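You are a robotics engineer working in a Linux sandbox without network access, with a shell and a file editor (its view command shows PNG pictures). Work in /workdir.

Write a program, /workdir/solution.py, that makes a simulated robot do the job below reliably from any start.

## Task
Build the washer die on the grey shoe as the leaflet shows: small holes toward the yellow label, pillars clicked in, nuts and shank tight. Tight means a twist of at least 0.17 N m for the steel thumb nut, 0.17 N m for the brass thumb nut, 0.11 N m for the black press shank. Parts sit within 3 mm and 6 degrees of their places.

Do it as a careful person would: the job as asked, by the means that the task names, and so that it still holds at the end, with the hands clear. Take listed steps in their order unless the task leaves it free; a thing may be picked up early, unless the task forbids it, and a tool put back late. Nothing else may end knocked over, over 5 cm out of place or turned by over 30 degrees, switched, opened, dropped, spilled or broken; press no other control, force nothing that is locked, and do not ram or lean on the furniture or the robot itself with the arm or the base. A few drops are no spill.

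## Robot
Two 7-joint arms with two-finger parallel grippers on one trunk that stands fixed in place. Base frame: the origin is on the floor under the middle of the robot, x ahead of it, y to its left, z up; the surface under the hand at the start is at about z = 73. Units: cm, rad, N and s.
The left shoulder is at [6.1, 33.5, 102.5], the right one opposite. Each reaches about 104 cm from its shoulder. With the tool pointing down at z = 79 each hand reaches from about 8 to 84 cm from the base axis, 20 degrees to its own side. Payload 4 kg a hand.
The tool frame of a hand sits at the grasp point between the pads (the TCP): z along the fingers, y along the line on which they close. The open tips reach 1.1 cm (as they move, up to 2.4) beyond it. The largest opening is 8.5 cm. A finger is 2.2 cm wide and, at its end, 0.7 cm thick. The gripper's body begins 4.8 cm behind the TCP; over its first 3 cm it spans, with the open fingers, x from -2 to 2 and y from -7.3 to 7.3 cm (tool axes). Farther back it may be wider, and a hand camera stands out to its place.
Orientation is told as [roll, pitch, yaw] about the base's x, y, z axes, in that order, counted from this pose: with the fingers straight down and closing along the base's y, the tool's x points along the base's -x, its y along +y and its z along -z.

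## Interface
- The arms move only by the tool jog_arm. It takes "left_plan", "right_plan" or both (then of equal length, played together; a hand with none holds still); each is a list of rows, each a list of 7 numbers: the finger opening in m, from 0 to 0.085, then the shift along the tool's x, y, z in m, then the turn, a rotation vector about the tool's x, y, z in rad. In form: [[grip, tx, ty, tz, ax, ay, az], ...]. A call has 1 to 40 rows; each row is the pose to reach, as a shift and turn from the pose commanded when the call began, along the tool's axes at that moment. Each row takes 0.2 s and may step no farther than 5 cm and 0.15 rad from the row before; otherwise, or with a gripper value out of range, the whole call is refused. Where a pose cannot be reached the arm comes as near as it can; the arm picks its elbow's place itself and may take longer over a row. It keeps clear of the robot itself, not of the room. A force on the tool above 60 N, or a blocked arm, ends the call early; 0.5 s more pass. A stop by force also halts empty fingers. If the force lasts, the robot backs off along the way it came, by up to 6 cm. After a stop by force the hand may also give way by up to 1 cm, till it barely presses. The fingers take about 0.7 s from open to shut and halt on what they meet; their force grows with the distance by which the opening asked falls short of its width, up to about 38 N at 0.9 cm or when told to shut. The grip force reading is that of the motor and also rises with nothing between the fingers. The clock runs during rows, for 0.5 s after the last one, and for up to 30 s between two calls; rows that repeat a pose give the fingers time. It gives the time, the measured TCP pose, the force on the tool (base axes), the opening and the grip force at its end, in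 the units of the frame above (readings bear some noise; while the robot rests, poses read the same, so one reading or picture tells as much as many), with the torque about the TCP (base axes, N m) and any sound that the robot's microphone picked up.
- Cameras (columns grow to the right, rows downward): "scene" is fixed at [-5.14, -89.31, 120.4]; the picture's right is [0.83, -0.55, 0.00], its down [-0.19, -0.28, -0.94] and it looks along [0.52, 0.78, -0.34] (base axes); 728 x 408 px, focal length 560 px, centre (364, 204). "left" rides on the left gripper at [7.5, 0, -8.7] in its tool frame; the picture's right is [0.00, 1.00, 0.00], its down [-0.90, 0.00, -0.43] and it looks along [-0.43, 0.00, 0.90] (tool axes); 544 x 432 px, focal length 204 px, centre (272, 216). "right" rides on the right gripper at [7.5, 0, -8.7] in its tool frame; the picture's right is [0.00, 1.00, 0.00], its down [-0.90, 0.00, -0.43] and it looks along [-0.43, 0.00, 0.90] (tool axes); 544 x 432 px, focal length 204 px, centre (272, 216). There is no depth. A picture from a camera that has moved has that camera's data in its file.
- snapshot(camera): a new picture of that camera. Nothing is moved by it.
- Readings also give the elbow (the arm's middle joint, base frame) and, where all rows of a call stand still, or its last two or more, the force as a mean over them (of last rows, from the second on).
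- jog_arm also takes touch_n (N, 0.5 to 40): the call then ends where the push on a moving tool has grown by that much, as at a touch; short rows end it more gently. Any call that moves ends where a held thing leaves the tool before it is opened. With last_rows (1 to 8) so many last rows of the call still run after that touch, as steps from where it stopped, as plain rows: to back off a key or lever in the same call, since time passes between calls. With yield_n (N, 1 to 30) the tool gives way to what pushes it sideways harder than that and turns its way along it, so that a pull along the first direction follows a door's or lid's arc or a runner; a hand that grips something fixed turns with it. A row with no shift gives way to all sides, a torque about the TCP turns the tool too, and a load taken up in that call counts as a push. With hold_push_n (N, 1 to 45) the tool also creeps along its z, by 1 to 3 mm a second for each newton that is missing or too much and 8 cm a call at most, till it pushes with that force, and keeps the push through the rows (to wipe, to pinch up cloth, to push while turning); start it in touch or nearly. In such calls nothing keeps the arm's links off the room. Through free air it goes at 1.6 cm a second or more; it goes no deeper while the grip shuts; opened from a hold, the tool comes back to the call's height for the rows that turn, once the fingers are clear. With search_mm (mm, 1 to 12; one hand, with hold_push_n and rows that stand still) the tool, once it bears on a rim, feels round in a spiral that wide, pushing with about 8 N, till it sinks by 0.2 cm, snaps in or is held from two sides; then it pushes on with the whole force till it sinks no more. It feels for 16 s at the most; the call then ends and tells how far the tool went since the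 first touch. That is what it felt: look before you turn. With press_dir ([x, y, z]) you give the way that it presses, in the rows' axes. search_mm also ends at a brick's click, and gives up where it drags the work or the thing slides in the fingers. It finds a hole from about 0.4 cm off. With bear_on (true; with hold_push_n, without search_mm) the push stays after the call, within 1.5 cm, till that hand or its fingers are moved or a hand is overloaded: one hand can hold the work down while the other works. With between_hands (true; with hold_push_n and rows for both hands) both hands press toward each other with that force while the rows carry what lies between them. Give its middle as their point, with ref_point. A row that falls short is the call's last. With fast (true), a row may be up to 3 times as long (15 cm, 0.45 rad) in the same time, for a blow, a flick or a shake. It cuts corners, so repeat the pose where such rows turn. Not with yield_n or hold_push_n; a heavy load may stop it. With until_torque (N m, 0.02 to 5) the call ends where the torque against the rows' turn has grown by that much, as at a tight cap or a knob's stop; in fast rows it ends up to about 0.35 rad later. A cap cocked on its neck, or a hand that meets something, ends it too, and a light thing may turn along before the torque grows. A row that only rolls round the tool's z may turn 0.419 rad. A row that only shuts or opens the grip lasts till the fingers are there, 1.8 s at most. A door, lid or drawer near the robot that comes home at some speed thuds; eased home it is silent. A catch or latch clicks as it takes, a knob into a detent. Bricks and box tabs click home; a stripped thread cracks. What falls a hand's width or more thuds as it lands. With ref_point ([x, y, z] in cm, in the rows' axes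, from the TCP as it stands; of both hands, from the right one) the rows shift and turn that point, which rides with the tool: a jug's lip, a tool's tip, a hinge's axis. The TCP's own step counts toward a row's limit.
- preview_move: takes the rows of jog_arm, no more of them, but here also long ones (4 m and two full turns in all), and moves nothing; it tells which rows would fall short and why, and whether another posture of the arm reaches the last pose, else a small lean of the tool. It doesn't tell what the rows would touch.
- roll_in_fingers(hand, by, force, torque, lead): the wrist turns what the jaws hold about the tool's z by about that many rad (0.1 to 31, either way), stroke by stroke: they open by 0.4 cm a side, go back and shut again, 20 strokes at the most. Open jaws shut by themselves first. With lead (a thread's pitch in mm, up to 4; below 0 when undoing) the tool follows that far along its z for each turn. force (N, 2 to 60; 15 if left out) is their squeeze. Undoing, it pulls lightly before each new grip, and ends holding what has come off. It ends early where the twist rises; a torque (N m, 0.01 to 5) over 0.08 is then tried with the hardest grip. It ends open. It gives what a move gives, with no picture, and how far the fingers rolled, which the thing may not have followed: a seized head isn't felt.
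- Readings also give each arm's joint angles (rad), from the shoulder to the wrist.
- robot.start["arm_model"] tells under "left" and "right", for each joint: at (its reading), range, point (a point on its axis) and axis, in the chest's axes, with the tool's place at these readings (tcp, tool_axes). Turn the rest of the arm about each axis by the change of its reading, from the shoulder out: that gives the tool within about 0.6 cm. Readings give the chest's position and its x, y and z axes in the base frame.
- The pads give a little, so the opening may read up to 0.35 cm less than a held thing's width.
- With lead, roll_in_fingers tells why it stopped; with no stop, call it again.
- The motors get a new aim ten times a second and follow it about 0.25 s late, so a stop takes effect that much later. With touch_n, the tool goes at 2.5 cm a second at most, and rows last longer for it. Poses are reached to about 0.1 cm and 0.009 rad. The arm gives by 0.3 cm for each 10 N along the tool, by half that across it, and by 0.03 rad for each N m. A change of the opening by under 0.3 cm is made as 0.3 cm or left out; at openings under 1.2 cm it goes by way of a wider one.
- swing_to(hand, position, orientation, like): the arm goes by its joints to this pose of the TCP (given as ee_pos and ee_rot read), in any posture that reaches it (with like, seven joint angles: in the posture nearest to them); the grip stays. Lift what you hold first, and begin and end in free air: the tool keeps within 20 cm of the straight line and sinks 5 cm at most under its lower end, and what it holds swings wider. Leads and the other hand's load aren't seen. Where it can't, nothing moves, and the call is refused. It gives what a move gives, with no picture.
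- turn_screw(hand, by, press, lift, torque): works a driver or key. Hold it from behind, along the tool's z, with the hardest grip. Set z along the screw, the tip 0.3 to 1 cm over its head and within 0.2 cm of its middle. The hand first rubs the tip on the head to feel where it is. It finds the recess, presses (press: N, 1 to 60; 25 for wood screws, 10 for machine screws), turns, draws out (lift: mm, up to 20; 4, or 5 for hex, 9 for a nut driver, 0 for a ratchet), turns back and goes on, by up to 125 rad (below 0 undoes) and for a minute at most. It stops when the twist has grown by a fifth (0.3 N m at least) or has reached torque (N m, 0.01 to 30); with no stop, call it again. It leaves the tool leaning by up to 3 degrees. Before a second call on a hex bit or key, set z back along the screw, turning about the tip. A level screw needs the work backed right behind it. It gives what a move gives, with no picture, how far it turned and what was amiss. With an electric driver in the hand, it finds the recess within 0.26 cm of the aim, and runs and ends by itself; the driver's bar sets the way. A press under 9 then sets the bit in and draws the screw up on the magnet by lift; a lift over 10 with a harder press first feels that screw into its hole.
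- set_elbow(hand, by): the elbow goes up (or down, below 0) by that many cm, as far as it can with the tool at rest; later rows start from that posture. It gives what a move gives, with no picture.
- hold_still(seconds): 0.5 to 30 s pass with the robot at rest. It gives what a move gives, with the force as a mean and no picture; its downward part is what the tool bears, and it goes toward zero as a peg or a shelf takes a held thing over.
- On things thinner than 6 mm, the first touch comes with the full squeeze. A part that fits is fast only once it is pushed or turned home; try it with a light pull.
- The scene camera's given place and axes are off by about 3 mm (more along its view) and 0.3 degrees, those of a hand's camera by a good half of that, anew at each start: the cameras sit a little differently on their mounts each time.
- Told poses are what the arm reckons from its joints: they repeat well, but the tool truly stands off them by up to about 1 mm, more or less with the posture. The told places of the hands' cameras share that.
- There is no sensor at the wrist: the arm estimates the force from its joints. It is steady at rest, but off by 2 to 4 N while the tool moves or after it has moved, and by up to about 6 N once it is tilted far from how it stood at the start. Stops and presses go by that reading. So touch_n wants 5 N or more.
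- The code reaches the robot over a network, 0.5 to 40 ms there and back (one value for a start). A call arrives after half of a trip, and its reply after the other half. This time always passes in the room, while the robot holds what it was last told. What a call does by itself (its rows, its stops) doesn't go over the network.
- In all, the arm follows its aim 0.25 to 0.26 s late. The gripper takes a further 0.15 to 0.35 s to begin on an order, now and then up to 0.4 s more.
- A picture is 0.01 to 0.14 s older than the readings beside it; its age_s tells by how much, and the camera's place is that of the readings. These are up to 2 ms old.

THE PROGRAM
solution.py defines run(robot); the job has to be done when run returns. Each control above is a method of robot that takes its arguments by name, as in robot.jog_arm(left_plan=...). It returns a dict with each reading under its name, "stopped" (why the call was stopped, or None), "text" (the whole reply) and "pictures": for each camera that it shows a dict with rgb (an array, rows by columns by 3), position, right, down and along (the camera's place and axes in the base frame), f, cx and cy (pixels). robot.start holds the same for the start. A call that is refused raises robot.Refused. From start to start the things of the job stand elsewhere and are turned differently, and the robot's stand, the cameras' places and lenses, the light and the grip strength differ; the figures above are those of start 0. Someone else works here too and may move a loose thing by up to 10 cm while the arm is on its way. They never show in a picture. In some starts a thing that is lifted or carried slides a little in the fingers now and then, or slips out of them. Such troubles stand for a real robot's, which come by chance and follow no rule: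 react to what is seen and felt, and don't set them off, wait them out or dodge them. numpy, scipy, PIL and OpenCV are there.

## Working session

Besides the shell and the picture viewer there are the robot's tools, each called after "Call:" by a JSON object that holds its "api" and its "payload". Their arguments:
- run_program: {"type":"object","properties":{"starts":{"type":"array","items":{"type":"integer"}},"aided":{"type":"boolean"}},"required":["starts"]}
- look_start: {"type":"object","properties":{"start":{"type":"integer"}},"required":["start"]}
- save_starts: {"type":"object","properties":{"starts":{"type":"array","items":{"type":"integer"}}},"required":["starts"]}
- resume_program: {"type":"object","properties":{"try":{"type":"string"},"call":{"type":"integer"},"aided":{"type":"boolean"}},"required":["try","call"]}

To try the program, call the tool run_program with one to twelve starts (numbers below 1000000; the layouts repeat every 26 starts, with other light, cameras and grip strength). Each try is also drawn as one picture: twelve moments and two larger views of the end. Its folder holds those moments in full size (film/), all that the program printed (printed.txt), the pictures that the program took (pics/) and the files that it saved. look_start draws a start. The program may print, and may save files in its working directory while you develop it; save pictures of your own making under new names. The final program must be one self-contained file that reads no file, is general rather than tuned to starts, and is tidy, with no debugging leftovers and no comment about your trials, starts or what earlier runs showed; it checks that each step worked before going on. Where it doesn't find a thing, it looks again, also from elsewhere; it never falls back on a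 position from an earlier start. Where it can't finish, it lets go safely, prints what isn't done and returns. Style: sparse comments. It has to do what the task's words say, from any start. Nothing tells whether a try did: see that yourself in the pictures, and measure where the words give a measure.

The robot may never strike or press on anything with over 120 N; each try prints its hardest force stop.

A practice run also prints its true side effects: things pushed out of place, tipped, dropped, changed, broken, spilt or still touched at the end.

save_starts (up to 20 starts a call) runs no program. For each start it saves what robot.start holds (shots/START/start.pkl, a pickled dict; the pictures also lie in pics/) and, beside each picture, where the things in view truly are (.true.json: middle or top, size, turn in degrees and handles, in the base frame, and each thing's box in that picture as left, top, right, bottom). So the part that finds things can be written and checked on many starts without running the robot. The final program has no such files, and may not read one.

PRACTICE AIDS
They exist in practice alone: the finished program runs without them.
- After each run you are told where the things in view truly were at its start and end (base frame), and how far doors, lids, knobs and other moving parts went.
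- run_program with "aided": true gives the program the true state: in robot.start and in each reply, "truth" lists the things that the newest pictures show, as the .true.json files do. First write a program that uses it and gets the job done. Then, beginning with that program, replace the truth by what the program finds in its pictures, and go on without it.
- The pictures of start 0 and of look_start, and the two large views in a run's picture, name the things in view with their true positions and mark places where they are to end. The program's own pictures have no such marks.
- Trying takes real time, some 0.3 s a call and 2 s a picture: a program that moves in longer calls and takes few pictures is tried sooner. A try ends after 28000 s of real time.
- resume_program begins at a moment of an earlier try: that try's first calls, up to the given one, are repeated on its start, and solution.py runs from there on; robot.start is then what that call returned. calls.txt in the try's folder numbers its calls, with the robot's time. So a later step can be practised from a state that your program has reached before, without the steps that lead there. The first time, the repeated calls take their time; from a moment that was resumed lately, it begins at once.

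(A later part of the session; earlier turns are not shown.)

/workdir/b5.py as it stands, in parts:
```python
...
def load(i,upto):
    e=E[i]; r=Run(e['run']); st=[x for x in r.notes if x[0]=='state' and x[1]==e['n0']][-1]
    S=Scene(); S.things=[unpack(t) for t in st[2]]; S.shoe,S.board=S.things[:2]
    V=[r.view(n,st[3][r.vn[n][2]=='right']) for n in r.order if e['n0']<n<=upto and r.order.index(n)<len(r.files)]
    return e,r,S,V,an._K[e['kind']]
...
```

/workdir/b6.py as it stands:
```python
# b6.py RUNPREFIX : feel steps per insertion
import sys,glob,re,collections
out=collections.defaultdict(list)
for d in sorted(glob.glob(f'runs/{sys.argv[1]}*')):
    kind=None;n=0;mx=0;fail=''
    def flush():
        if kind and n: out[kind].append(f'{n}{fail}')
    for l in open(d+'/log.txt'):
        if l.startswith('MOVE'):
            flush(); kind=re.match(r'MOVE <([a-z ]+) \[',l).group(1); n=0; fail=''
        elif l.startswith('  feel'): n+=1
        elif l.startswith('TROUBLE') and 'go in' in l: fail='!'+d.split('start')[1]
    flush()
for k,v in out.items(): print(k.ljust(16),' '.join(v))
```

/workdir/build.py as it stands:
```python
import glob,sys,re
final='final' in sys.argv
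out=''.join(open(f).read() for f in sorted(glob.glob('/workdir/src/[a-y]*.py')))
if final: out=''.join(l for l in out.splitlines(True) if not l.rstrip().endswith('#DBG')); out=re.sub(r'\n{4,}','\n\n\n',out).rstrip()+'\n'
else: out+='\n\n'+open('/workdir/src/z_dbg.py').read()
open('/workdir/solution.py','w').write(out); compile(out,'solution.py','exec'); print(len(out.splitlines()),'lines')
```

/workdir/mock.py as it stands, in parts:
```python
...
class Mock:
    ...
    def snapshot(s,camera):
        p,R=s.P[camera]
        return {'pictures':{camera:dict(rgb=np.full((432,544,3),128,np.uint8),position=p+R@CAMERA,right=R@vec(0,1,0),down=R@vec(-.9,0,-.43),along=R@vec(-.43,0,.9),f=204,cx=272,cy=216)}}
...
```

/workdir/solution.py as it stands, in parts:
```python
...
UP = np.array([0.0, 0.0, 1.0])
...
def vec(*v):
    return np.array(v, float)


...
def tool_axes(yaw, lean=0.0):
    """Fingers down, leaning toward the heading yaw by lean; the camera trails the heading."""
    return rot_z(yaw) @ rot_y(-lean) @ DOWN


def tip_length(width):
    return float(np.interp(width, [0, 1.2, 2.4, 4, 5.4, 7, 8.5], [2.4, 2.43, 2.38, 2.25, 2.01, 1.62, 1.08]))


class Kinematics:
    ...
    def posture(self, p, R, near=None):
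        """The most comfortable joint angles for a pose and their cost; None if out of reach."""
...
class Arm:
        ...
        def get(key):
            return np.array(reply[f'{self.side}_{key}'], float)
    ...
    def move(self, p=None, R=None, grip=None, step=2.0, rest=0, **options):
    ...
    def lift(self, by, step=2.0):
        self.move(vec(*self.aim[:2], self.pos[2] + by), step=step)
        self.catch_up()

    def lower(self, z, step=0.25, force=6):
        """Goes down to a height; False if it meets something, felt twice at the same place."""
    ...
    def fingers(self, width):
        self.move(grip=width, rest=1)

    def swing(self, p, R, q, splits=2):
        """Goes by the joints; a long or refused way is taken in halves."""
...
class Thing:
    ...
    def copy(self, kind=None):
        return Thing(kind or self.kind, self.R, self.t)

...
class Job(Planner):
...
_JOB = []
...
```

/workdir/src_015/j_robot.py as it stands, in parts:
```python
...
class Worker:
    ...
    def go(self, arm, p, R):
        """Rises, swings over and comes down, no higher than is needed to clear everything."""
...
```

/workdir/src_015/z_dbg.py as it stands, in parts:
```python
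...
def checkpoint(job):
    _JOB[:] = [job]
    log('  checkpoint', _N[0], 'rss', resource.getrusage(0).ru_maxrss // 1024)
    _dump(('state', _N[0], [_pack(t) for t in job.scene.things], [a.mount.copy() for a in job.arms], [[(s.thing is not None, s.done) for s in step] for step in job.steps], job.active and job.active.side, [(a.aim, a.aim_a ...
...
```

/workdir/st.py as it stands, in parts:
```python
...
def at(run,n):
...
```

```bash
cd /workdir && awk '/^MOVE <punch plate/{p=1} /#607 /{exit} p' runs/015_start22/log.txt | grep -v "look " | cut -c1-200; cat src/h_scene.py
```

```text
MOVE <punch plate [38.79 37.52 75.1 ] tilt 0 yaw 130.3 s 0.71> left seat cost 0.27 slant 0 across 0 low 0.2 play 1.8
    #529 2961s l swing  [38.79 37.54 81.73] F [0.5 1.8 0.7] T [-0.16  0.15 -0.12] w 8.53 t 1426 
  seen <punch plate [38.79 37.55 75.1 ] tilt 0 yaw 130.3 s 0.76> moved [-0.    0.02 -0.  ]
    #531 2963s l jog_a  [38.79 37.49 79.91] F [0.4 0.8 0.7] T [ 0.06  0.05 -0.07] w 7.24 t 1427 
    #532 2967s l jog_a {'touch_n': 6} [38.8  37.5  75.23] F [0.7 1.7 2.5] T [-0.15  0.04  0.05] w 7.24 t 1430 
    #533 2971s l jog_a  [38.8  37.51 75.23] F [0.5 1.4 1.9] T [-0.09  0.   -0.01] w 5.4 t 1432 
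  gripped 5.4 off [ 0.03  0.02 -0.02]
    #535 2976s l jog_a  [38.78 37.54 77.78] F [ 0.6  0.9 -3.3] T [-0.05  0.04 -0.01] w 5.4 t 1433 
    #536 2979s l jog_a  [38.81 37.53 79.61] F [ 1.4  0.7 -2.5] T [ 0.03  0.14 -0.06] w 5.4 t 1434 
    #537 2994s l swing  [37.33 25.23 83.72] F [ 1.2  1.7 -3.1] T [-0.14  0.16 -0.05] w 5.4 t 1439 
    #538 3008s l swing  [51.3   9.01 87.83] F [ 0.2  2.8 -4.4] T [-0.36 -0.01 -0.13] w 5.4 t 1443 
  held: moved 0.06 [-0.02  0.03 -0.  ] spin [ 0.   -0.   -0.15] score 0.65
  base: moved [-0.03 -0.05 -0.  ] yaw -0.08 agr 0.36
    #540 3014s l jog_a  [57.25  8.94 87.87] F [ 0.8  1.1 -1.3] T [-0.06  0.1  -0.16] w 5.4 t 1445 
    #541 3020s l jog_a {'touch_n': 6} [57.25  8.97 85.58] F [ 0.7  0.4 -2.2] T [0.04 0.14 0.06] w 5.4 t 1447 
    #542 3025s l jog_a  [57.25  8.97 85.2 ] F [ 0.8  0.4 -2.7] T [ 0.01  0.05 -0.02] w 5.4 t 1448 
  held: moved 0.01 [0. 0. 0.] spin [-0.   -0.    0.06] score 0.65
  feel 0  left 3.18 xy [0.01 0.  ] yaw -0.14
    #544 3031s l jog_a  [57.28  8.97 84.92] F [-0.5  0.5 -2.9] T [ 0.05 -0.04 -0.01] w 5.4 t 1450 
  held: moved 0.02 [-0.   -0.01  0.  ] spin [ 0.   -0.   -0.01] score 0.63
  feel 0  left 2.9 xy [0.04 0.  ] yaw -0.26
    #546 3036s l jog_a  [57.31  8.95 84.71] F [-0.2 -0.4 -1.3] T [ 0.21 -0.03  0.  ] w 5.4 t 1451 
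  held: moved 0.03 [-0.02  0.01  0.  ] spin [-0.   -0.   -0.02] score 0.66
  feel 0  left 2.71 xy [ 0.07 -0.02] yaw -0.26
    #548 3043s l jog_a  [57.26  9.   84.54] F [-0.2 -0.3  1.1] T [0.26 0.11 0.04] w 5.4 t 1452 
  held: moved 0.02 [ 0.    0.01 -0.  ] spin [-0.    0.    0.03] score 0.6
  feel 0  left 2.56 xy [0.02 0.03] yaw -0.14
    #550 3050s l jog_a  [57.26  8.99 84.41] F [-0.4 -0.4  1.8] T [0.35 0.06 0.08] w 5.4 t 1453 
  held: moved 0.31 [-0.08 -0.01  0.02] spin [-0.03  1.62  0.1 ] score 0.6
  feel 0  left 2.63 xy [ 0.02 -0.06] yaw -0.24
    #552 3061s l jog_a  [57.28  8.99 84.56] F [ 0.3 -0.7  2. ] T [ 0.37 -0.05 -0.03] w 5.4 t 1456 
  held: moved 0.05 [ 0.04  0.02 -0.  ] spin [-0.    0.    0.09] score 0.64
  feel 1  left 2.58 xy [ 0.04 -0.06] yaw 0.04
    #554 3067s l jog_a  [57.25  9.03 84.56] F [ 1.3 -0.6 -2.1] T [ 0.2  -0.1  -0.14] w 5.4 t 1457 
    #555 3113s l jog_a  [57.28  9.01 83.34] F [-0.8  1.1  7.7] T [-0.03  0.11  0.07] w 5.4 t 1464 
    #556 3117s l jog_a  [57.28  9.01 83.34] F [1.2 0.  0.2] T [-0.08 -0.03  0.06] w 5.4 t 1465 
  held: moved 1.33 [-0.18 -0.   -0.  ] spin [-0.04  7.46  0.14] score 0.51
  feel 2 rock left 2.26 xy [ 0.03 -0.23] yaw -0.23
    #558 3126s l jog_a  [57.32  9.27 84.24] F [ 1.1  1.1 -4.4] T [ 0.09 -0.09 -0.14] w 5.4 t 1467 
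    #559 3174s l jog_a  [57.32  9.29 83.22] F [-0.6  4.1  9.9] T [ 0.18  0.19 -0.04] w 5.4 t 1474 
    #560 3179s l jog_a  [57.31  9.29 83.23] F [2.7 2.3 0. ] T [ 0.09  0.02 -0.08] w 5.4 t 1475 
  held: moved 1.25 [-0.2   0.01  0.06] spin [-0.03  7.08  0.09] score 0.47
  feel 0 rock left 2.1 xy [ 0.07 -0.17] yaw -0.03
    #562 3189s l jog_a  [57.28  9.49 84.01] F [ 1.8  3.8 -2.4] T [ 0.2  -0.06 -0.19] w 5.4 t 1477 
    #563 3238s l jog_a  [57.32  9.52 83.06] F [-0.4  4.8 11.3] T [-0.27  0.1   0.06] w 5.4 t 1485 
    #564 3244s l jog_a  [57.27  9.52 83.06] F [ 1.9  3.7 -0.9] T [-0.2  -0.04 -0.09] w 5.4 t 1486 
  held: moved 1.16 [-0.19  0.    0.04] spin [-0.01  6.49 -0.08] score 0.47
  feel 0 rock left 1.92 xy [ 0.03 -0.14] yaw -0.18
    #566 3254s l jog_a  [57.29  9.67 83.82] F [ 1.6  0.4 -3.1] T [ 0.25  0.08 -0.11] w 5.4 t 1487 
    #567 3295s l jog_a  [57.34  9.69 82.88] F [ 0.1  3.5 10. ] T [-0.31  0.32  0.1 ] w 5.4 t 1495 
    #568 3301s l jog_a  [57.28  9.73 82.89] F [ 4.   2.3 -2.3] T [-0.37  0.2  -0.23] w 5.4 t 1496 
  held: moved 1.1 [-0.17 -0.02  0.07] spin [-0.02  6.19 -0.11] score 0.48
  feel 0 rock left 1.81 xy [ 0.02 -0.1 ] yaw -0.21
    #570 3312s l jog_a  [57.26  9.83 83.42] F [ 3.1 -0.7  0.8] T [ 0.05  0.13 -0.3 ] w 5.4 t 1498 
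  held: moved 0.26 [-0.04 -0.01 -0.02] spin [-0.03  1.24  0.18] score 0.45
  feel 1  left 1.89 xy [-0.01 -0.02] yaw -0.19
    #572 3319s l jog_a  [57.27  9.87 83.49] F [ 2.   1.2 -3.7] T [-0.13  0.   -0.04] w 5.4 t 1499 
    #573 3368s l jog_a  [57.34  9.9  82.65] F [-0.8  0.5 12.6] T [0.29 0.18 0.04] w 5.4 t 1507 
    #574 3373s l jog_a  [57.29  9.9  82.66] F [ 1.3 -0.7 -0.5] T [0.2  0.03 0.16] w 5.4 t 1508 
  held: moved 1.04 [-0.16 -0.    0.05] spin [ 0.02  5.73 -0.13] score 0.38
  feel 2 rock left 1.7 xy [ 0.02 -0.08] yaw -0.16
    #576 3384s l jog_a  [57.32  9.97 83.2 ] F [-0.4 -0.8  0.5] T [ 0.31 -0.02 -0.11] w 5.4 t 1510 
  held: moved 0.07 [-0.06  0.02  0.  ] spin [ 0.    0.   -0.05] score 0.36
  feel 3  left 1.67 xy [ 0.05 -0.01] yaw -0.2
    #578 3392s l jog_a  [57.29 10.03 82.61] F [-0.6 -2.3  2.5] T [ 0.28  0.08 -0.01] w 5.4 t 1512 
  held: moved 0.91 [-0.16  0.05  0.  ] spin [-0.06  4.67 -0.03] score 0.3
  feel 0  left 1.77 xy [ 0.06 -0.04] yaw -0.2
    #580 3404s l jog_a  [57.27 10.15 83.01] F [ 2.3 -0.7  0.4] T [ 0.08  0.04 -0.01] w 5.4 t 1514 
  held: moved 0.24 [ 0.   -0.01  0.04] spin [-0.05  1.23 -0.03] score 0.37
  feel 1  left 1.78 xy [0.03 0.07] yaw -0.22
    #582 3410s l jog_a  [57.28 10.15 83.1 ] F [ 2.   0.6 -2.8] T [ 0.03  0.15 -0.23] w 5.4 t 1515 
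    #583 3452s l jog_a  [57.32 10.15 82.23] F [-0.8  0.3 12.2] T [ 0.14  0.12 -0.17] w 5.4 t 1522 
    #584 3457s l jog_a  [57.3  10.16 82.24] F [ 1.7 -1.  -0.7] T [-0.05 -0.03 -0.04] w 5.4 t 1523 
  held: moved 0.85 [-0.08 -0.03  0.04] spin [-0.01  4.68 -0.  ] score 0.06
  feel 2 rock left 0.93 xy [0.06 0.08] yaw -0.12
    #586 3462s l jog_a  [57.3  10.16 82.24] F [ 1.  -0.2 -2.2] T [ 0.02 -0.02 -0.04] w 5.4 t 1524 
    #587 3504s l jog_a  [57.33 10.06 81.69] F [-2.7  1.8 16.2] T [-0.31  0.29  0.  ] w 5.4 t 1532 
    #588 3510s l jog_a  [57.32 10.1  81.71] F [ 1.2 -1.9 -0.2] T [-0.17  0.06  0.  ] w 5.4 t 1533 
  held: moved 1.53 [ 0.17 -0.07  0.25] spin [-0.01  6.99  0.02] score 0.09
  feel 0 rock left 0.35 xy [0.08 0.02] yaw -0.41
    #590 3516s l jog_a  [57.32 10.1  81.71] F [ 2.6 -2.3 -2. ] T [-0.18  0.03 -0.05] w 5.4 t 1534 
    #591 3557s l jog_a  [57.38 10.07 81.25] F [-3.7  0.3 20.6] T [-0.24  0.   -0.42] w 5.4 t 1542 
    #592 3562s l jog_a  [57.34 10.1  81.26] F [ 0.8 -2.5  0.5] T [-0.21 -0.08 -0.01] w 5.4 t 1543 
  held: moved 0.01 [-0.  0. -0.] spin [ 0.   -0.   -0.01] score 0.06
  feel 0 rock left -0.03 xy [0.1  0.02] yaw -0.14
    #594 3570s l jog_a  [57.34 10.09 81.29] F [-0.4 -0.4  0.9] T [ 0.07 -0.01  0.  ] w 6.37 t 1545 
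    #595 3573s l jog_a  [57.28 10.2  88.04] F [ 1.4  1.  -1.3] T [-0.12  0.18 -0.2 ] w 6.37 t 1547 
  checkpoint 595 rss 246
    #596 3575s l jog_a  [57.28 10.19 88.03] F [ 1.4  1.1 -1.3] T [-0.14  0.2  -0.19] w 8.53 t 1549 
  sits punch plate [0.04 0.01 0.09] tilt 1.5 agr 0.06
    #598 3577s l swing  [57.16  9.58 88.82] F [ 1.6 -1.  -0.3] T [ 0.13  0.22 -0.03] w 8.53 t 1550 
    #599 3578s l swing  [57.07  9.12 89.6 ] F [-0.2  2.3 -0.6] T [-0.4  -0.02 -0.04] w 8.53 t 1552 
    #600 3580s l swing  [56.8   8.05 90.99] F [0.4 3.1 0.3] T [-0.39 -0.08  0.02] w 8.53 t 1553 
    #602 3589s l swing  [57.58  8.6  91.01] F [0.4 3.  1.6] T [-0.41 -0.06 -0.07] w 8.53 t 1560 
    #603 3594s l swing  [58.33  9.24 91.07] F [ 0.6  0.6 -0.4] T [-0.09  0.1  -0.12] w 8.53 t 1566 
    #605 3599s l swing  [56.94  9.91 91.07] F [0.7 1.9 1.3] T [-0.17  0.05 -0.08] w 8.53 t 1572 
  sits punch plate [-0.01 -0.07  0.75] tilt 4.02 agr 0.83
LOST the punch plate is not in its place
  checkpoint 606 rss 246
def clash(thing, others):
    """Whether the thing would reach into the table or into another thing."""
    p = thing.world(thing.solid.core)
    near = [o for o in others if o is not thing and o.distance(thing.middle, False) < thing.solid.radius]
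    return p[:, 2].min() < TABLE - 0.3 or any(
        (o.distance(p) < -0.15).mean() > 0.08 or (thing.distance(o.world(o.solid.core), False) < -0.1).mean() > 0.08
        for o in near)


def rests(thing, others):
    """Whether the thing touches the table or other things on all sides of its middle."""
    p = thing.world(np.vstack([thing.solid.points, thing.solid.core]))
    touches = [p[p[:, 2] < TABLE + 0.4]]
    for other in others:
        if other.kind is not LEAFLET and other.distance(thing.middle, False) < thing.solid.radius + 0.4:
            q = other.world(other.solid.points)
            touches += [p[other.distance(p) < 0.4], q[thing.distance(q) < 0.4]]
    around = (np.vstack(touches) - thing.middle) @ np.array([R[0] for R in flat(45, 2 * PI)]).T
    return around.max(0, initial=-1).min() > -0.4


def settle(thing, views, others, ground, dropped):
    """The best fit near this pose: flat on what is under it, or else tilted over an edge."""
    def rate(trial, penalty, *freedom):
        fit(trial, views, others, (4, 3, 2, 1.5), *freedom)
        trial.score = 0 if clash(trial, others) else likeness(trial, views, others) - penalty - unusual
        return trial

    views = nearest_views(views, thing.middle, 5)
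    if thing.kind.round and not thing.level and thing.kind.height > 2:
        along = unit(thing.R[:, 2] * (1, 1, 0))
        for way, turns in ((np.cross(along, UP), (0,)), (along, (0,) if thing.kind.two_ended else (0, PI))):
            starts = [thing.tilted(UP * a).moved(way * by) for a in turns for by in (0, 0.5, -0.5, 1, -1)]
            if agreement(fit(thing.copy(), views, others, (4, 2)), views, others) > 0.08:
                thing = max((fit(t, views, others, (3, 2)) for t in starts), key=lambda t: agreement(t, views, others))
    unusual = 0 if thing.tilt < 1 or thing.kind in (SHANK, SPRING, *dropped) else 0.1
    outline = thing.world(thing.solid.points)
    foot, under = outline[:, 2].min(), ground.at(outline, 0.25)
    under = np.where(under < foot + 1.5, under, foot)
    low, high = under.min(), under.max()
    trials = [rate(thing.copy(), 0)]
    if high - low > 0.3 and trials[0].score + clash(trials[0], others) > 0.1:
        other = thing.copy()
        other.t[2] += (high if high - foot > foot - low else low) - foot
        trials.append(rate(other, 0.03))
        axis = np.cross(unit(((under - under.mean()) @ (outline - thing.middle)) * (1, 1, 0)), UP)
        for angle in (0.3, 0.7) if thing.kind.height < 2 or not thing.level else ():
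            tilted = thing.tilted(axis * min(angle, angle * 1.7 / thing.solid.radius))
            tilted.t[2] += low - tilted.world(thing.solid.points)[:, 2].min()
            rate(tilted, 0.06, (1, 1, 0.1), (0.05, 0.05, 0.2))
            if abs(tilted.tilt - thing.tilt) > 0.07:
                trials.append(tilted)
    return max(trials, key=lambda t: t.score)


def face_holes(thing, views, others):
    """A plate or its half-turned twin, whichever has its holes where the pictures do."""
    views = nearest_views(views, thing.middle, 5)
    twin = fit(thing.spun(PI), views, others, (2, 1.5))
    twin.score = thing.score + likeness(twin, views, others) - likeness(thing, views, others)
    return twin if twin.score > thing.score else thing


class Scene:
    """What is known to be on the table."""

    def __init__(self):
        self.things, self.refuted = [], []
        self.dropped = {}  # kinds that may have fallen over, with where they were last
        self.shoe = self.board = None

    def of(self, kind):
        return [t for t in self.things if t.kind is kind]

    def missing(self, kinds=PLATES + ROUNDS):
        return [k for k in kinds if len(self.of(k)) < k.count]

    def loose(self):
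        return [t for t in self.things if t.kind in PLATES + ROUNDS and not t.fitted]

    def others(self, *things):
        return [t for t in self.things if t not in things]

    def refute(self, thing):
        """Drops a thing; a find of its kind at that place counts for less from now on."""
        self.things = self.others(thing)
        self.refuted.append(thing)

    def doubts(self, thing):
        return [t for t in self.refuted if t.kind is thing.kind and np.linalg.norm(t.middle - thing.middle) < 1]

    def find_fixtures(self, plan, mounts):
        """Finds the shoe, the board and the leaflet, and with them the cameras' mounts."""
        def best(found, reaches=(6, 4, 3, 2)):
            for thing in found[:3]:
                views = nearest_views(plan.views, thing.world(thing.solid.middle * (1, 1, 0)), 8)
                fit(thing, views, reaches=reaches)
                singly = sorted(agreement(fit(thing.copy(), [v], reaches=(6, 4, 3, 2)), [v]) for v in views)
                thing.score = sum(singly[-3:]) / 3
            return max((t for t in found[:3] if t.score > 0.28), key=lambda t: t.score, default=None)

        plan.explain([])
        self.shoe = best(plan.matches(SHOE, flat(3), 3))
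        self.board = best(plan.matches(BOARD, flat(3, 2 * PI), 3))
        if self.shoe is None or self.board is None:
            return False
        self.things = [self.shoe, self.board]
        calibrate(self.things, plan.views, mounts)
        plan.explain([])
        leaning = [rot_z(a) @ rot_y(LEAFLET_LEAN) for a in np.radians(np.arange(-20, 21))]
        leaflet = best([t for t in plan.matches(LEAFLET, leaning, 60) if t.t[0] > self.shoe.t[0] + 8], (8, 5, 3, 2))
        self.things += [leaflet] if leaflet else []
        return self.face_label(plan.views)

    def face_label(self, views):
        """Turns the shoe's model so that the label is on its -y side."""
        yellow = []
        for side in (-1, 1):
            face = self.shoe.world(np.array([(x, 4.5 * side, z) for x in range(-4, 5) for z in (0.6, 1.1, 1.6)]))
            facing = [v for v in views if side * unit(self.shoe.local(v.eye) - (0, 4.5 * side, 1))[1] > 0.25]
            yellow.append(tint(face, nearest_views(facing, face[13], 4))[1])
        if yellow[1] > yellow[0]:
            self.shoe.R = self.shoe.R @ rot_z(PI)
        return max(yellow) > 0.25

    def find(self, plan, earlier=(), least=0.3):
        """Adds the missing parts that the plan shows, the plain poses first; gives all candidates."""
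        def candidates(kinds, attitudes, count, first=0):
            plan.explain(self.things)
            return [settle(thing, plan.views, self.things, plan.relief, self.dropped)
                    for kind in self.missing(kinds) for group in attitudes(kind)
                    for thing in shortlist(plan.matches(kind, group, 15 * count), plan.views, count)[first:]]

        found = []
        for x in (-10.5, -5.5) if self.missing([PILLAR]) else ():
            pillar = Thing(PILLAR, np.eye(3), self.board.world(vec(x, RACK_Y, RACK_FLOOR)))
            views = nearest_views(plan.views, pillar.middle, 5)
            pillar.score = likeness(fit(pillar, views, self.things, shift=(0.1, 0.1, 0)), views, self.things)
            self.accept([pillar], 0.45)
            found.append(pillar)
        plan.explain(self.things)
        for thing in (t for t in earlier if not t.level or t.kind in self.dropped):
            views = nearest_views(plan.views, thing.middle, 4)
            fit(thing, views, self.things, shift=(0.3, 0.3, 0.1), spin=(0.05, 0.05, 0.2))
            thing.score = likeness(thing, views, self.things) - (0.02 if thing.kind in self.dropped else 0.08)
            found.append(thing)
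        if self.missing(PLATES):
            found += [face_holes(t, plan.views, self.things) for t in candidates(PLATES, plain, 4)]
            self.accept(found, 0.4)
        if self.missing(ROUNDS):
            found += candidates(ROUNDS, plain, 14)
            self.accept([t for t in found if t.kind not in self.dropped], 0.5)
        if self.missing(ROUNDS):
            found += candidates(ROUNDS, odd, 8)
            self.accept(found, 0.5)
        if self.missing(ROUNDS) and plan.size.prod() * CELL ** 2 > 4000:
            found += candidates(ROUNDS, lambda kind: plain(kind) + odd(kind), 30, 8)
        self.accept(found, least)
        mark_known(plan.views, [])
        return found

    def find_fallen(self, kind, views, low, high, guesses):
        """Candidates for a part at any height and tilt, as when it has dropped on the work."""
        starts, found = [], []
        for some in [views] if kind.round else [[v] for v in views[:3]]:
            plan = Plan(some, low, high)
            plan.explain(self.things)
            for plane, group in itertools.product(range(0, 16, 2 - kind.round), plain(kind) + odd(kind)):
                starts += plan.matches(kind, group, 2, plane)
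        mark_known(views, self.things)
        trials = [thing.tilted(angle * axis) for thing in shortlist(starts, views, 24 if kind.round else 10)
                  for axis, angle in [(UP, 0), *itertools.product(thing.R.T[int(thing.tilt > 1):2], (0.35, -0.35))]]
        for trial in trials + guesses:
            close = nearest_views(views, trial.middle, 4)
            fit(trial, close, self.things, (8, 5, 3, 2, 1.5), (1, 1, 1), (0.3, 0.3, 0.3))
            if (trial in guesses or rests(trial, self.things)) and not clash(trial, self.things):
                trial.score = likeness(trial, close, self.things) - 0.02
                found.append(trial)
        log('  fallen', sorted(found, key=lambda t: -t.score)[:3])  #DBG
        mark_known(views, [])
        return found

    def find_seated(self, places, views):
        """Candidates for a part that has dropped into one of these places; a sunk ring shows only its bore."""
        for thing in places:
            flush, close = thing.kind in RINGS, nearest_views(views, thing.middle, 4)
            mark_known(close, self.things * flush)
            fit(thing, close, self.things, (3, 2, 1.5), (0.03, 0.03, 0.15), (0, 0, 0))
            thing.score = likeness(thing, close, self.things) + (0.08 if flush else -0.08)
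        log('  seated?', places)  #DBG
        mark_known(views, [])
        return places

    def accept(self, found, least):
        def worth(thing):
            return thing.score - 0.1 * len(self.doubts(thing))

        for thing in sorted(found, key=lambda t: -worth(t)):
            if worth(thing) > least and thing not in self.things and self.missing([thing.kind]):
                if not clash(thing, self.things):
                    self.things.append(thing)
```

```bash
cd /workdir
python3 b6.py 015 2>&1 | cut -c1-200 | head -30
```

```text
die plate        9 7 7 8 8 8 7 7 8 7 7 8
large die ring   27 2 2 30!16 22 4 2 2 2 7 2 2 23
small die ring   30!13 3 2 2 27 6 5 11 30!21 6 2 24 5
stripper plate   6 6 6 6 6 6 6 6 6 6
steel thumb nut  2 2 2 2 2 2 2 2 2 2 1 1 2 2 1 2 2 2 2
guide pillar     3 3 3 3 3 3 4 4 3 3 4 3 3 5 3 3 3 3
die spring       3 4 3 4 3 4 4 4 3 3 4 4 4 3 5 3 3 4
guide bush       4 3 3 3 3 4 4 3 4 4 4 6 4 4 3 3 4 4
punch plate      8 8 9 46 14 18 12 11
large punch      3 3 9 3 4 4 4
small punch      3 3 3 4 3 4 3
spacer plate     7 7 8 7 9 7
top plate        6 6 7 6 8 7
brass thumb nut  2 2 2 2 1 1 2 2 5 1 2 2
press shank      2 2 2 2 2
```

```bash
cd /workdir && cp solution.py solution_015.py && cat > exp_drag.py <<'E'

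def run(robot):
    job = Job(robot); _JOB[:] = [job]
    def truth(arm, name):
        r = robot.snapshot(camera=arm.side)
        return [(np.round(t['centre'], 2), t.get('turn')) for t in r['truth'] if name in t['name']]
    def test(side, name, xy, top, shift, force, yaw=0):
        arm = job.arms[side]; R = tool_axes(yaw)
        arm.fingers(0)
        p = vec(*xy, top + tip_length(0))
        for h in (22, 4):
            arm.swing(p + UP * h, R, arm.kin.posture(p + UP * h, R, arm.joints)[0])
        a = truth(arm, name)
        arm.lower(p[2] - 0.3, 0.2)
        z = arm.pos[2] - p[2]
        arm.move(rest=3, hold_push_n=force); z2 = arm.pos[2] - p[2]; f0 = arm.extra[0]
        arm.aim = vec(*arm.aim[:2], arm.pos[2] - arm.GIVE * force)
        p0 = arm.pos.copy()
        arm.move(arm.aim + (*shift, 0), step=0.3, rest=1, hold_push_n=force)
        f1, went, txt = arm.extra[0], arm.pos - p0, arm.stopped
        arm.lift(4); b = truth(arm, name)
        print(name, force, 'touch', round(z, 2), round(z2, 2), f0, f1, 'went', went, txt, a, b)
        arm.lift(15)
    test(0, 'stripper', (43.4, 23.2), 74.0, (0, 2), 8)
    test(0, 'steel die', (38.1, 12.9), 74.2, (0, -2), 8)
    test(0, 'steel die', (38.1, 10.9), 74.2, (-2, 0), 15)
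    test(0, 'punch plate', (71.8, 38.5), 74.2, (-3, 0), 10)
    test(0, 'red top', (44.9, 36.8), 74.2, (0, 3), 12)
E
python3 build.py && cat exp_drag.py >> solution.py; python3 - <<'E'
import json
d=json.load(open('/workdir/shots/15/pics/000_scene.true.json')); print(str(d)[:600])
E
```

```text
2183 lines
{'time_s': 0.0, 'things': [{'name': 'steel die plate', 'centre': [38.1, 12.9, 73.6], 'size': [10.4, 5.4, 1.2], 'yaw': 172.0, 'tilt': 0, 'foot_top_z': [73.0, 74.2], 'box': [405, 238, 473, 274]}, {'name': 'small die ring', 'centre': [46.1, 3.8, 73.6], 'size': [1.6, 1.6, 1.2], 'yaw': -117.0, 'tilt': 0, 'foot_top_z': [73.0, 74.2], 'box': [405, 218, 413, 228]}, {'name': 'large die ring', 'centre': [60.7, -33.4, 73.6], 'size': [2.5, 2.5, 1.2], 'yaw': -86.0, 'tilt': 0, 'foot_top_z': [73.0, 74.2], 'box': [391, 141, 400, 149]}, {'name': 'blue stripper plate', 'centre': [43.4, 23.2, 73.5], 'size': [10.4
```

```bash
cd /workdir && sed -i "s/t.get('turn')/t.get('yaw')/" exp_drag.py && python3 build.py && cat exp_drag.py >> solution.py
```

```text
2183 lines
```

Call:
{"api": "run_program", "payload": {"starts": [15], "aided": true}}

```text
start 15: the program crashed; ended at 55 s after 34 calls; force stops 0; side effects: none; picture: runs/017_start15/film.png
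truly, at the start (base frame, cm): steel die plate middle [38.1, 12.9, 73.6], turned 172.0 degrees; small die ring middle [46.1, 3.8, 73.6], turned -117.0 degrees; large die ring middle [60.7, -33.4, 73.6], turned -86.0 degrees; blue stripper plate middle [43.4, 23.2, 73.5], turned 3.0 degrees; long punch plate middle [71.8, 38.5, 75.1], turned -89.0 degrees; green spacer plate middle [67.7, 16.8, 73.4], turned 74.0 degrees; red top plate middle [44.9, 36.8, 73.6], turned -170.0 degrees; small round punch middle [83.1, -5.6, 75.4], turned -136.0 degrees; large round punch middle [52.8, -17.7, 76.3], turned -118.0 degrees; yellow die spring middle [37.8, 0.5, 75.0], turned 62.0 degrees; brass guide bush middle [71.0, 4.7, 75.0], turned -145.0 degrees; yellow die spring middle [65.6, -22.9, 75.9], turned 112.0 degrees; brass guide bush middle [32.2, -19.5, 75.0], turned -3.0 degrees; steel thumb nut middle [46.5, -13.1, 73.7], turned 118.0 degrees; brass thumb nut middle [67.8, 18.4, 74.5], turned 51.0 degrees; guide pillar middle [70.0, -5.0, 78.9], turned -90.0 degrees
truly, at the end (base frame, cm): steel die plate middle [36.4, 11.1, 73.6], turned 169.0 degrees; small die ring middle [46.1, 3.8, 73.6], turned -117.0 degrees; large die ring middle [60.7, -33.4, 73.6], turned -86.0 degrees; blue stripper plate middle [43.4, 24.9, 73.5], turned 1.0 degrees; long punch plate middle [71.8, 38.5, 75.1], turned -89.0 degrees; green spacer plate middle [67.7, 16.8, 73.4], turned 74.0 degrees; red top plate middle [44.9, 36.8, 73.6], turned -170.0 degrees; small round punch middle [83.1, -5.6, 75.4], turned -136.0 degrees; large round punch middle [52.8, -17.7, 76.3], turned -118.0 degrees; yellow die spring middle [37.8, 0.5, 75.0], turned 62.0 degrees; brass guide bush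 middle [71.0, 4.7, 75.0], turned -145.0 degrees; yellow die spring middle [65.6, -22.9, 75.9], turned 112.0 degrees; brass guide bush middle [32.2, -19.5, 75.0], turned -3.0 degrees; steel thumb nut middle [46.5, -13.1, 73.7], turned 118.0 degrees; brass thumb nut middle [67.8, 18.4, 74.5], turned 51.0 degrees; guide pillar middle [70.0, -5.0, 78.9], turned -90.0 degrees
stripper 8 touch 0.04 0.03 [-1.4 -0.8  9.8] [-0.6 -2.7 11.3] went [ 0.06  1.83 -0.02] None [(array([43.4, 23.2, 73.5]), 3.0)] [(array([43.4, 24.9, 73.5]), 1.0)]
steel die 8 touch 0.03 0.02 [ 0.8 -1.3  8.2] [1.4 1.2 8.5] went [ 0.06 -1.81  0.  ] None [(array([38.1, 12.9, 73.6]), 172.0)] [(array([38.1, 11.1, 73.6]), 171.0)]
steel die 15 touch 0.02 -0.0 [-2.5  0.5 15. ] [ 0.4 -1.  14.7] went [-1.75 -0.15 -0.04] None [(array([38.1, 11.1, 73.6]), 171.0)] [(array([36.4, 11.1, 73.6]), 169.0)]
Traceback (most recent call last):
  File "solution.py", line 2210, in run
    test(0, 'punch plate', (71.8, 38.5), 74.2, (-3, 0), 10)
    ~~~~^^^^^^^^^^^^^^^^^^^^^^^^^^^^^^^^^^^^^^^^^^^^^^^^^^^
  File "solution.py", line 2195, in test
    arm.swing(p + UP * h, R, arm.kin.posture(p + UP * h, R, arm.joints)[0])
    ~~~~~~~~~^^^^^^^^^^^^^^^^^^^^^^^^^^^^^^^^^^^^^^^^^^^^^^^^^^^^^^^^^^^^^^
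  File "solution.py", line 429, in swing
    if not splits or np.abs(q - self.joints).max() < 2.6:
                            ~~^~~~~~~~~~~~~
TypeError: unsupported operand type(s) for -: 'NoneType' and 'float'
```

```bash
cd /workdir; grep -nE "^(faint|fixtures|SCENE|  <|search|mounts)" runs/015_start19/log.txt | cut -c1-330 | head -36; cat crop.py | head -20
```

```text
62:fixtures [<shoe [67.15 14.1  75.6 ] tilt 0 yaw -90.0 s 0.65>, <board [ 71.15 -15.38  74.35] tilt 0 yaw -90.0 s 0.80>, <leaflet [ 85.7  -23.05  86.21] tilt 28 yaw 0.0 s 0.69>]
114:mounts [[-0.1534, -0.2106, 0.3523, 0.0032, 0.0001, -0.0032], [0.1936, -0.1431, 0.1266, 0.0012, 0.0017, 0.0025]] <shoe [67.13 14.08 75.6 ] tilt 0 yaw -89.9 s 0.65>
115:faint [<steel thumb nut [43.47 -9.59 73.7 ] tilt 0 yaw -0.0 s 0.62>, <steel thumb nut [52.5   2.96 73.7 ] tilt 0 yaw 0.0 s 0.21>, <die spring [67.54 -2.66 75.12] tilt 90 yaw -88.7 s 0.66>, <press shank [ 98.5  -49.58  74.2 ] tilt 90 yaw -6.5 s 0.30>, <press shank [ 96.99 -49.76  74.2 ] tilt 90 yaw 162.1 s 0.25>] missing ['st
138:faint [<steel thumb nut [43.51 -9.58 73.7 ] tilt 0 yaw -0.0 s 0.61>, <steel thumb nut [74.16 -2.87 74.6 ] tilt 0 yaw -0.0 s 0.16>, <die spring [67.55 -2.59 75.11] tilt 92 yaw -90.4 s 0.64>, <press shank [ 98.62 -49.99  74.2 ] tilt 90 yaw -154.6 s 0.23>, <press shank [ 91.52 -49.94  74.2 ] tilt 90 yaw -6.1 s 0.22>] missing ['
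152:faint [<steel thumb nut [43.51 -9.58 73.7 ] tilt 0 yaw -0.0 s 0.61>, <steel thumb nut [52.34  3.   73.7 ] tilt 0 yaw 0.0 s 0.15>, <die spring [67.54 -2.55 75.06] tilt 91 yaw -90.7 s 0.67>, <press shank [ 77.78 -49.7   74.2 ] tilt 90 yaw 19.5 s 0.27>, <press shank [ 91.5  -50.01  74.2 ] tilt 90 yaw 1.6 s 0.22>] missing ['stee
157:SCENE
158:  <shoe [67.13 14.08 75.6 ] tilt 0 yaw -89.9 s 0.65>
159:  <board [ 71.14 -15.41  74.35] tilt 0 yaw -89.9 s 0.80>
160:  <leaflet [ 85.7  -23.05  86.21] tilt 28 yaw 0.0 s 0.69>
161:  <guide pillar [79.95 -4.9  78.9 ] tilt 0 yaw 0.2 s 0.66>
162:  <guide pillar [79.95 -9.9  78.9 ] tilt 0 yaw 0.0 s 0.71>
163:  <top plate [67.2  44.77 73.6 ] tilt 0 yaw 90.6 s 0.83>
164:  <stripper plate [48.81 51.31 73.5 ] tilt 0 yaw -166.1 s 0.78>
165:  <spacer plate [53.1  19.66 73.4 ] tilt 0 yaw -176.4 s 0.77>
166:  <punch plate [76.76 42.02 75.1 ] tilt 0 yaw -94.1 s 0.77>
167:  <die plate [48.37 40.05 73.6 ] tilt 0 yaw 150.2 s 0.63>
168:  <large die ring [68.74 -9.01 74.5 ] tilt 0 yaw 0.0 s 0.80>
169:  <brass thumb nut [ 67.09 -36.57  73.7 ] tilt 0 yaw -0.0 s 0.78>
170:  <guide bush [53.8   2.23 74.96] tilt 0 yaw 0.0 s 0.75>
171:  <brass thumb nut [ 62.24 -13.12  74.6 ] tilt 0 yaw -0.0 s 0.74>
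172:  <small die ring [77.04 10.42 73.6 ] tilt 0 yaw -0.0 s 0.72>
173:  <guide bush [ 61.76 -27.71  75.87] tilt 0 yaw -0.0 s 0.58>
174:  <large punch [46.14  7.81 75.43] tilt 0 yaw -0.0 s 0.52>
175:  <small punch [45.67 -0.1  75.43] tilt 0 yaw -0.0 s 0.50>
176:  <die spring [67.54 -2.55 75.05] tilt 91 yaw -90.9 s 0.67>
177:  <steel thumb nut [43.51 -9.58 73.7 ] tilt 0 yaw -0.0 s 0.61>
481:search 15 [] missing ['steel thumb nut', 'die spring', 'press shank']
482:faint [] missing ['steel thumb nut', 'die spring', 'press shank']
495:search 24 [] missing ['steel thumb nut', 'die spring', 'press shank']
496:faint [<steel thumb nut [81.36 -5.72 83.26] tilt 21 yaw -4.1 s 0.21>] missing ['steel thumb nut', 'die spring', 'press shank']
503:faint [<press shank [73.53 34.68 75.4 ] tilt 90 yaw 82.6 s 0.18>] missing ['steel thumb nut', 'die spring', 'press shank']
509:faint [] missing ['steel thumb nut', 'die spring', 'press shank']
607:search 200 [<steel thumb nut [52.2   2.93 73.7 ] tilt 0 yaw -0.0 s 0.25>] missing ['die spring', 'press shank']
608:faint [<steel thumb nut [52.2   2.93 73.7 ] tilt 0 yaw -0.0 s 0.25>, <press shank [ 99.03 -49.84  74.2 ] tilt 90 yaw 5.4 s 0.27>, <press shank [ 94.49 -49.62  74.2 ] tilt 90 yaw 4.7 s 0.26>] missing ['die spring', 'press shank']
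635:faint [<press shank [92.53  0.78 75.52] tilt 180 yaw -180.0 s 0.25>, <steel thumb nut [ 60.11 -27.19  75.1 ] tilt 90 yaw 156.0 s 0.23>] missing ['die spring']
653:faint [<press shank [ 72.96 -49.64  74.2 ] tilt 90 yaw 174.9 s 0.22>, <steel thumb nut [ 60.2  -27.26  75.1 ] tilt 90 yaw 140.8 s 0.17>, <steel thumb nut [ 60.1  -27.19  75.13] tilt 89 yaw 155.8 s 0.16>] missing ['steel thumb nut', 'die spring']
# crop.py RUN x y z half N... : crops round a point
from an import *
r=Run(sys.argv[1]); p=vec(*map(float,sys.argv[2:5])); half=int(sys.argv[5]); ims=[]
M=[x for x in r.notes if x[0]=='state'][-1][3]
ns=list(map(int,sys.argv[6:]))
if len(ns)==2 and ns[1]<0: ns=[n for n in r.order if ns[0]<=n<=-ns[1]]
for n in ns:
    v=r.view(n,M[r.vn[n][2]=='right'])
    if not v.shows(p[None])[0]: continue
    ims.append(draw(v,[],half,160/half,f'{n} d{np.linalg.norm(v.eye-p):.0f}',at=p))
    T=[(t['name'],t['centre'],t['tilt']) for t in r.vn[n][5] or [] if np.linalg.norm(p-t['centre'])<float(os.environ.get('D',2.5))]
    if len(ims)<3: print(n,T)
mont(ims[:12],4,'v/a.png')
```

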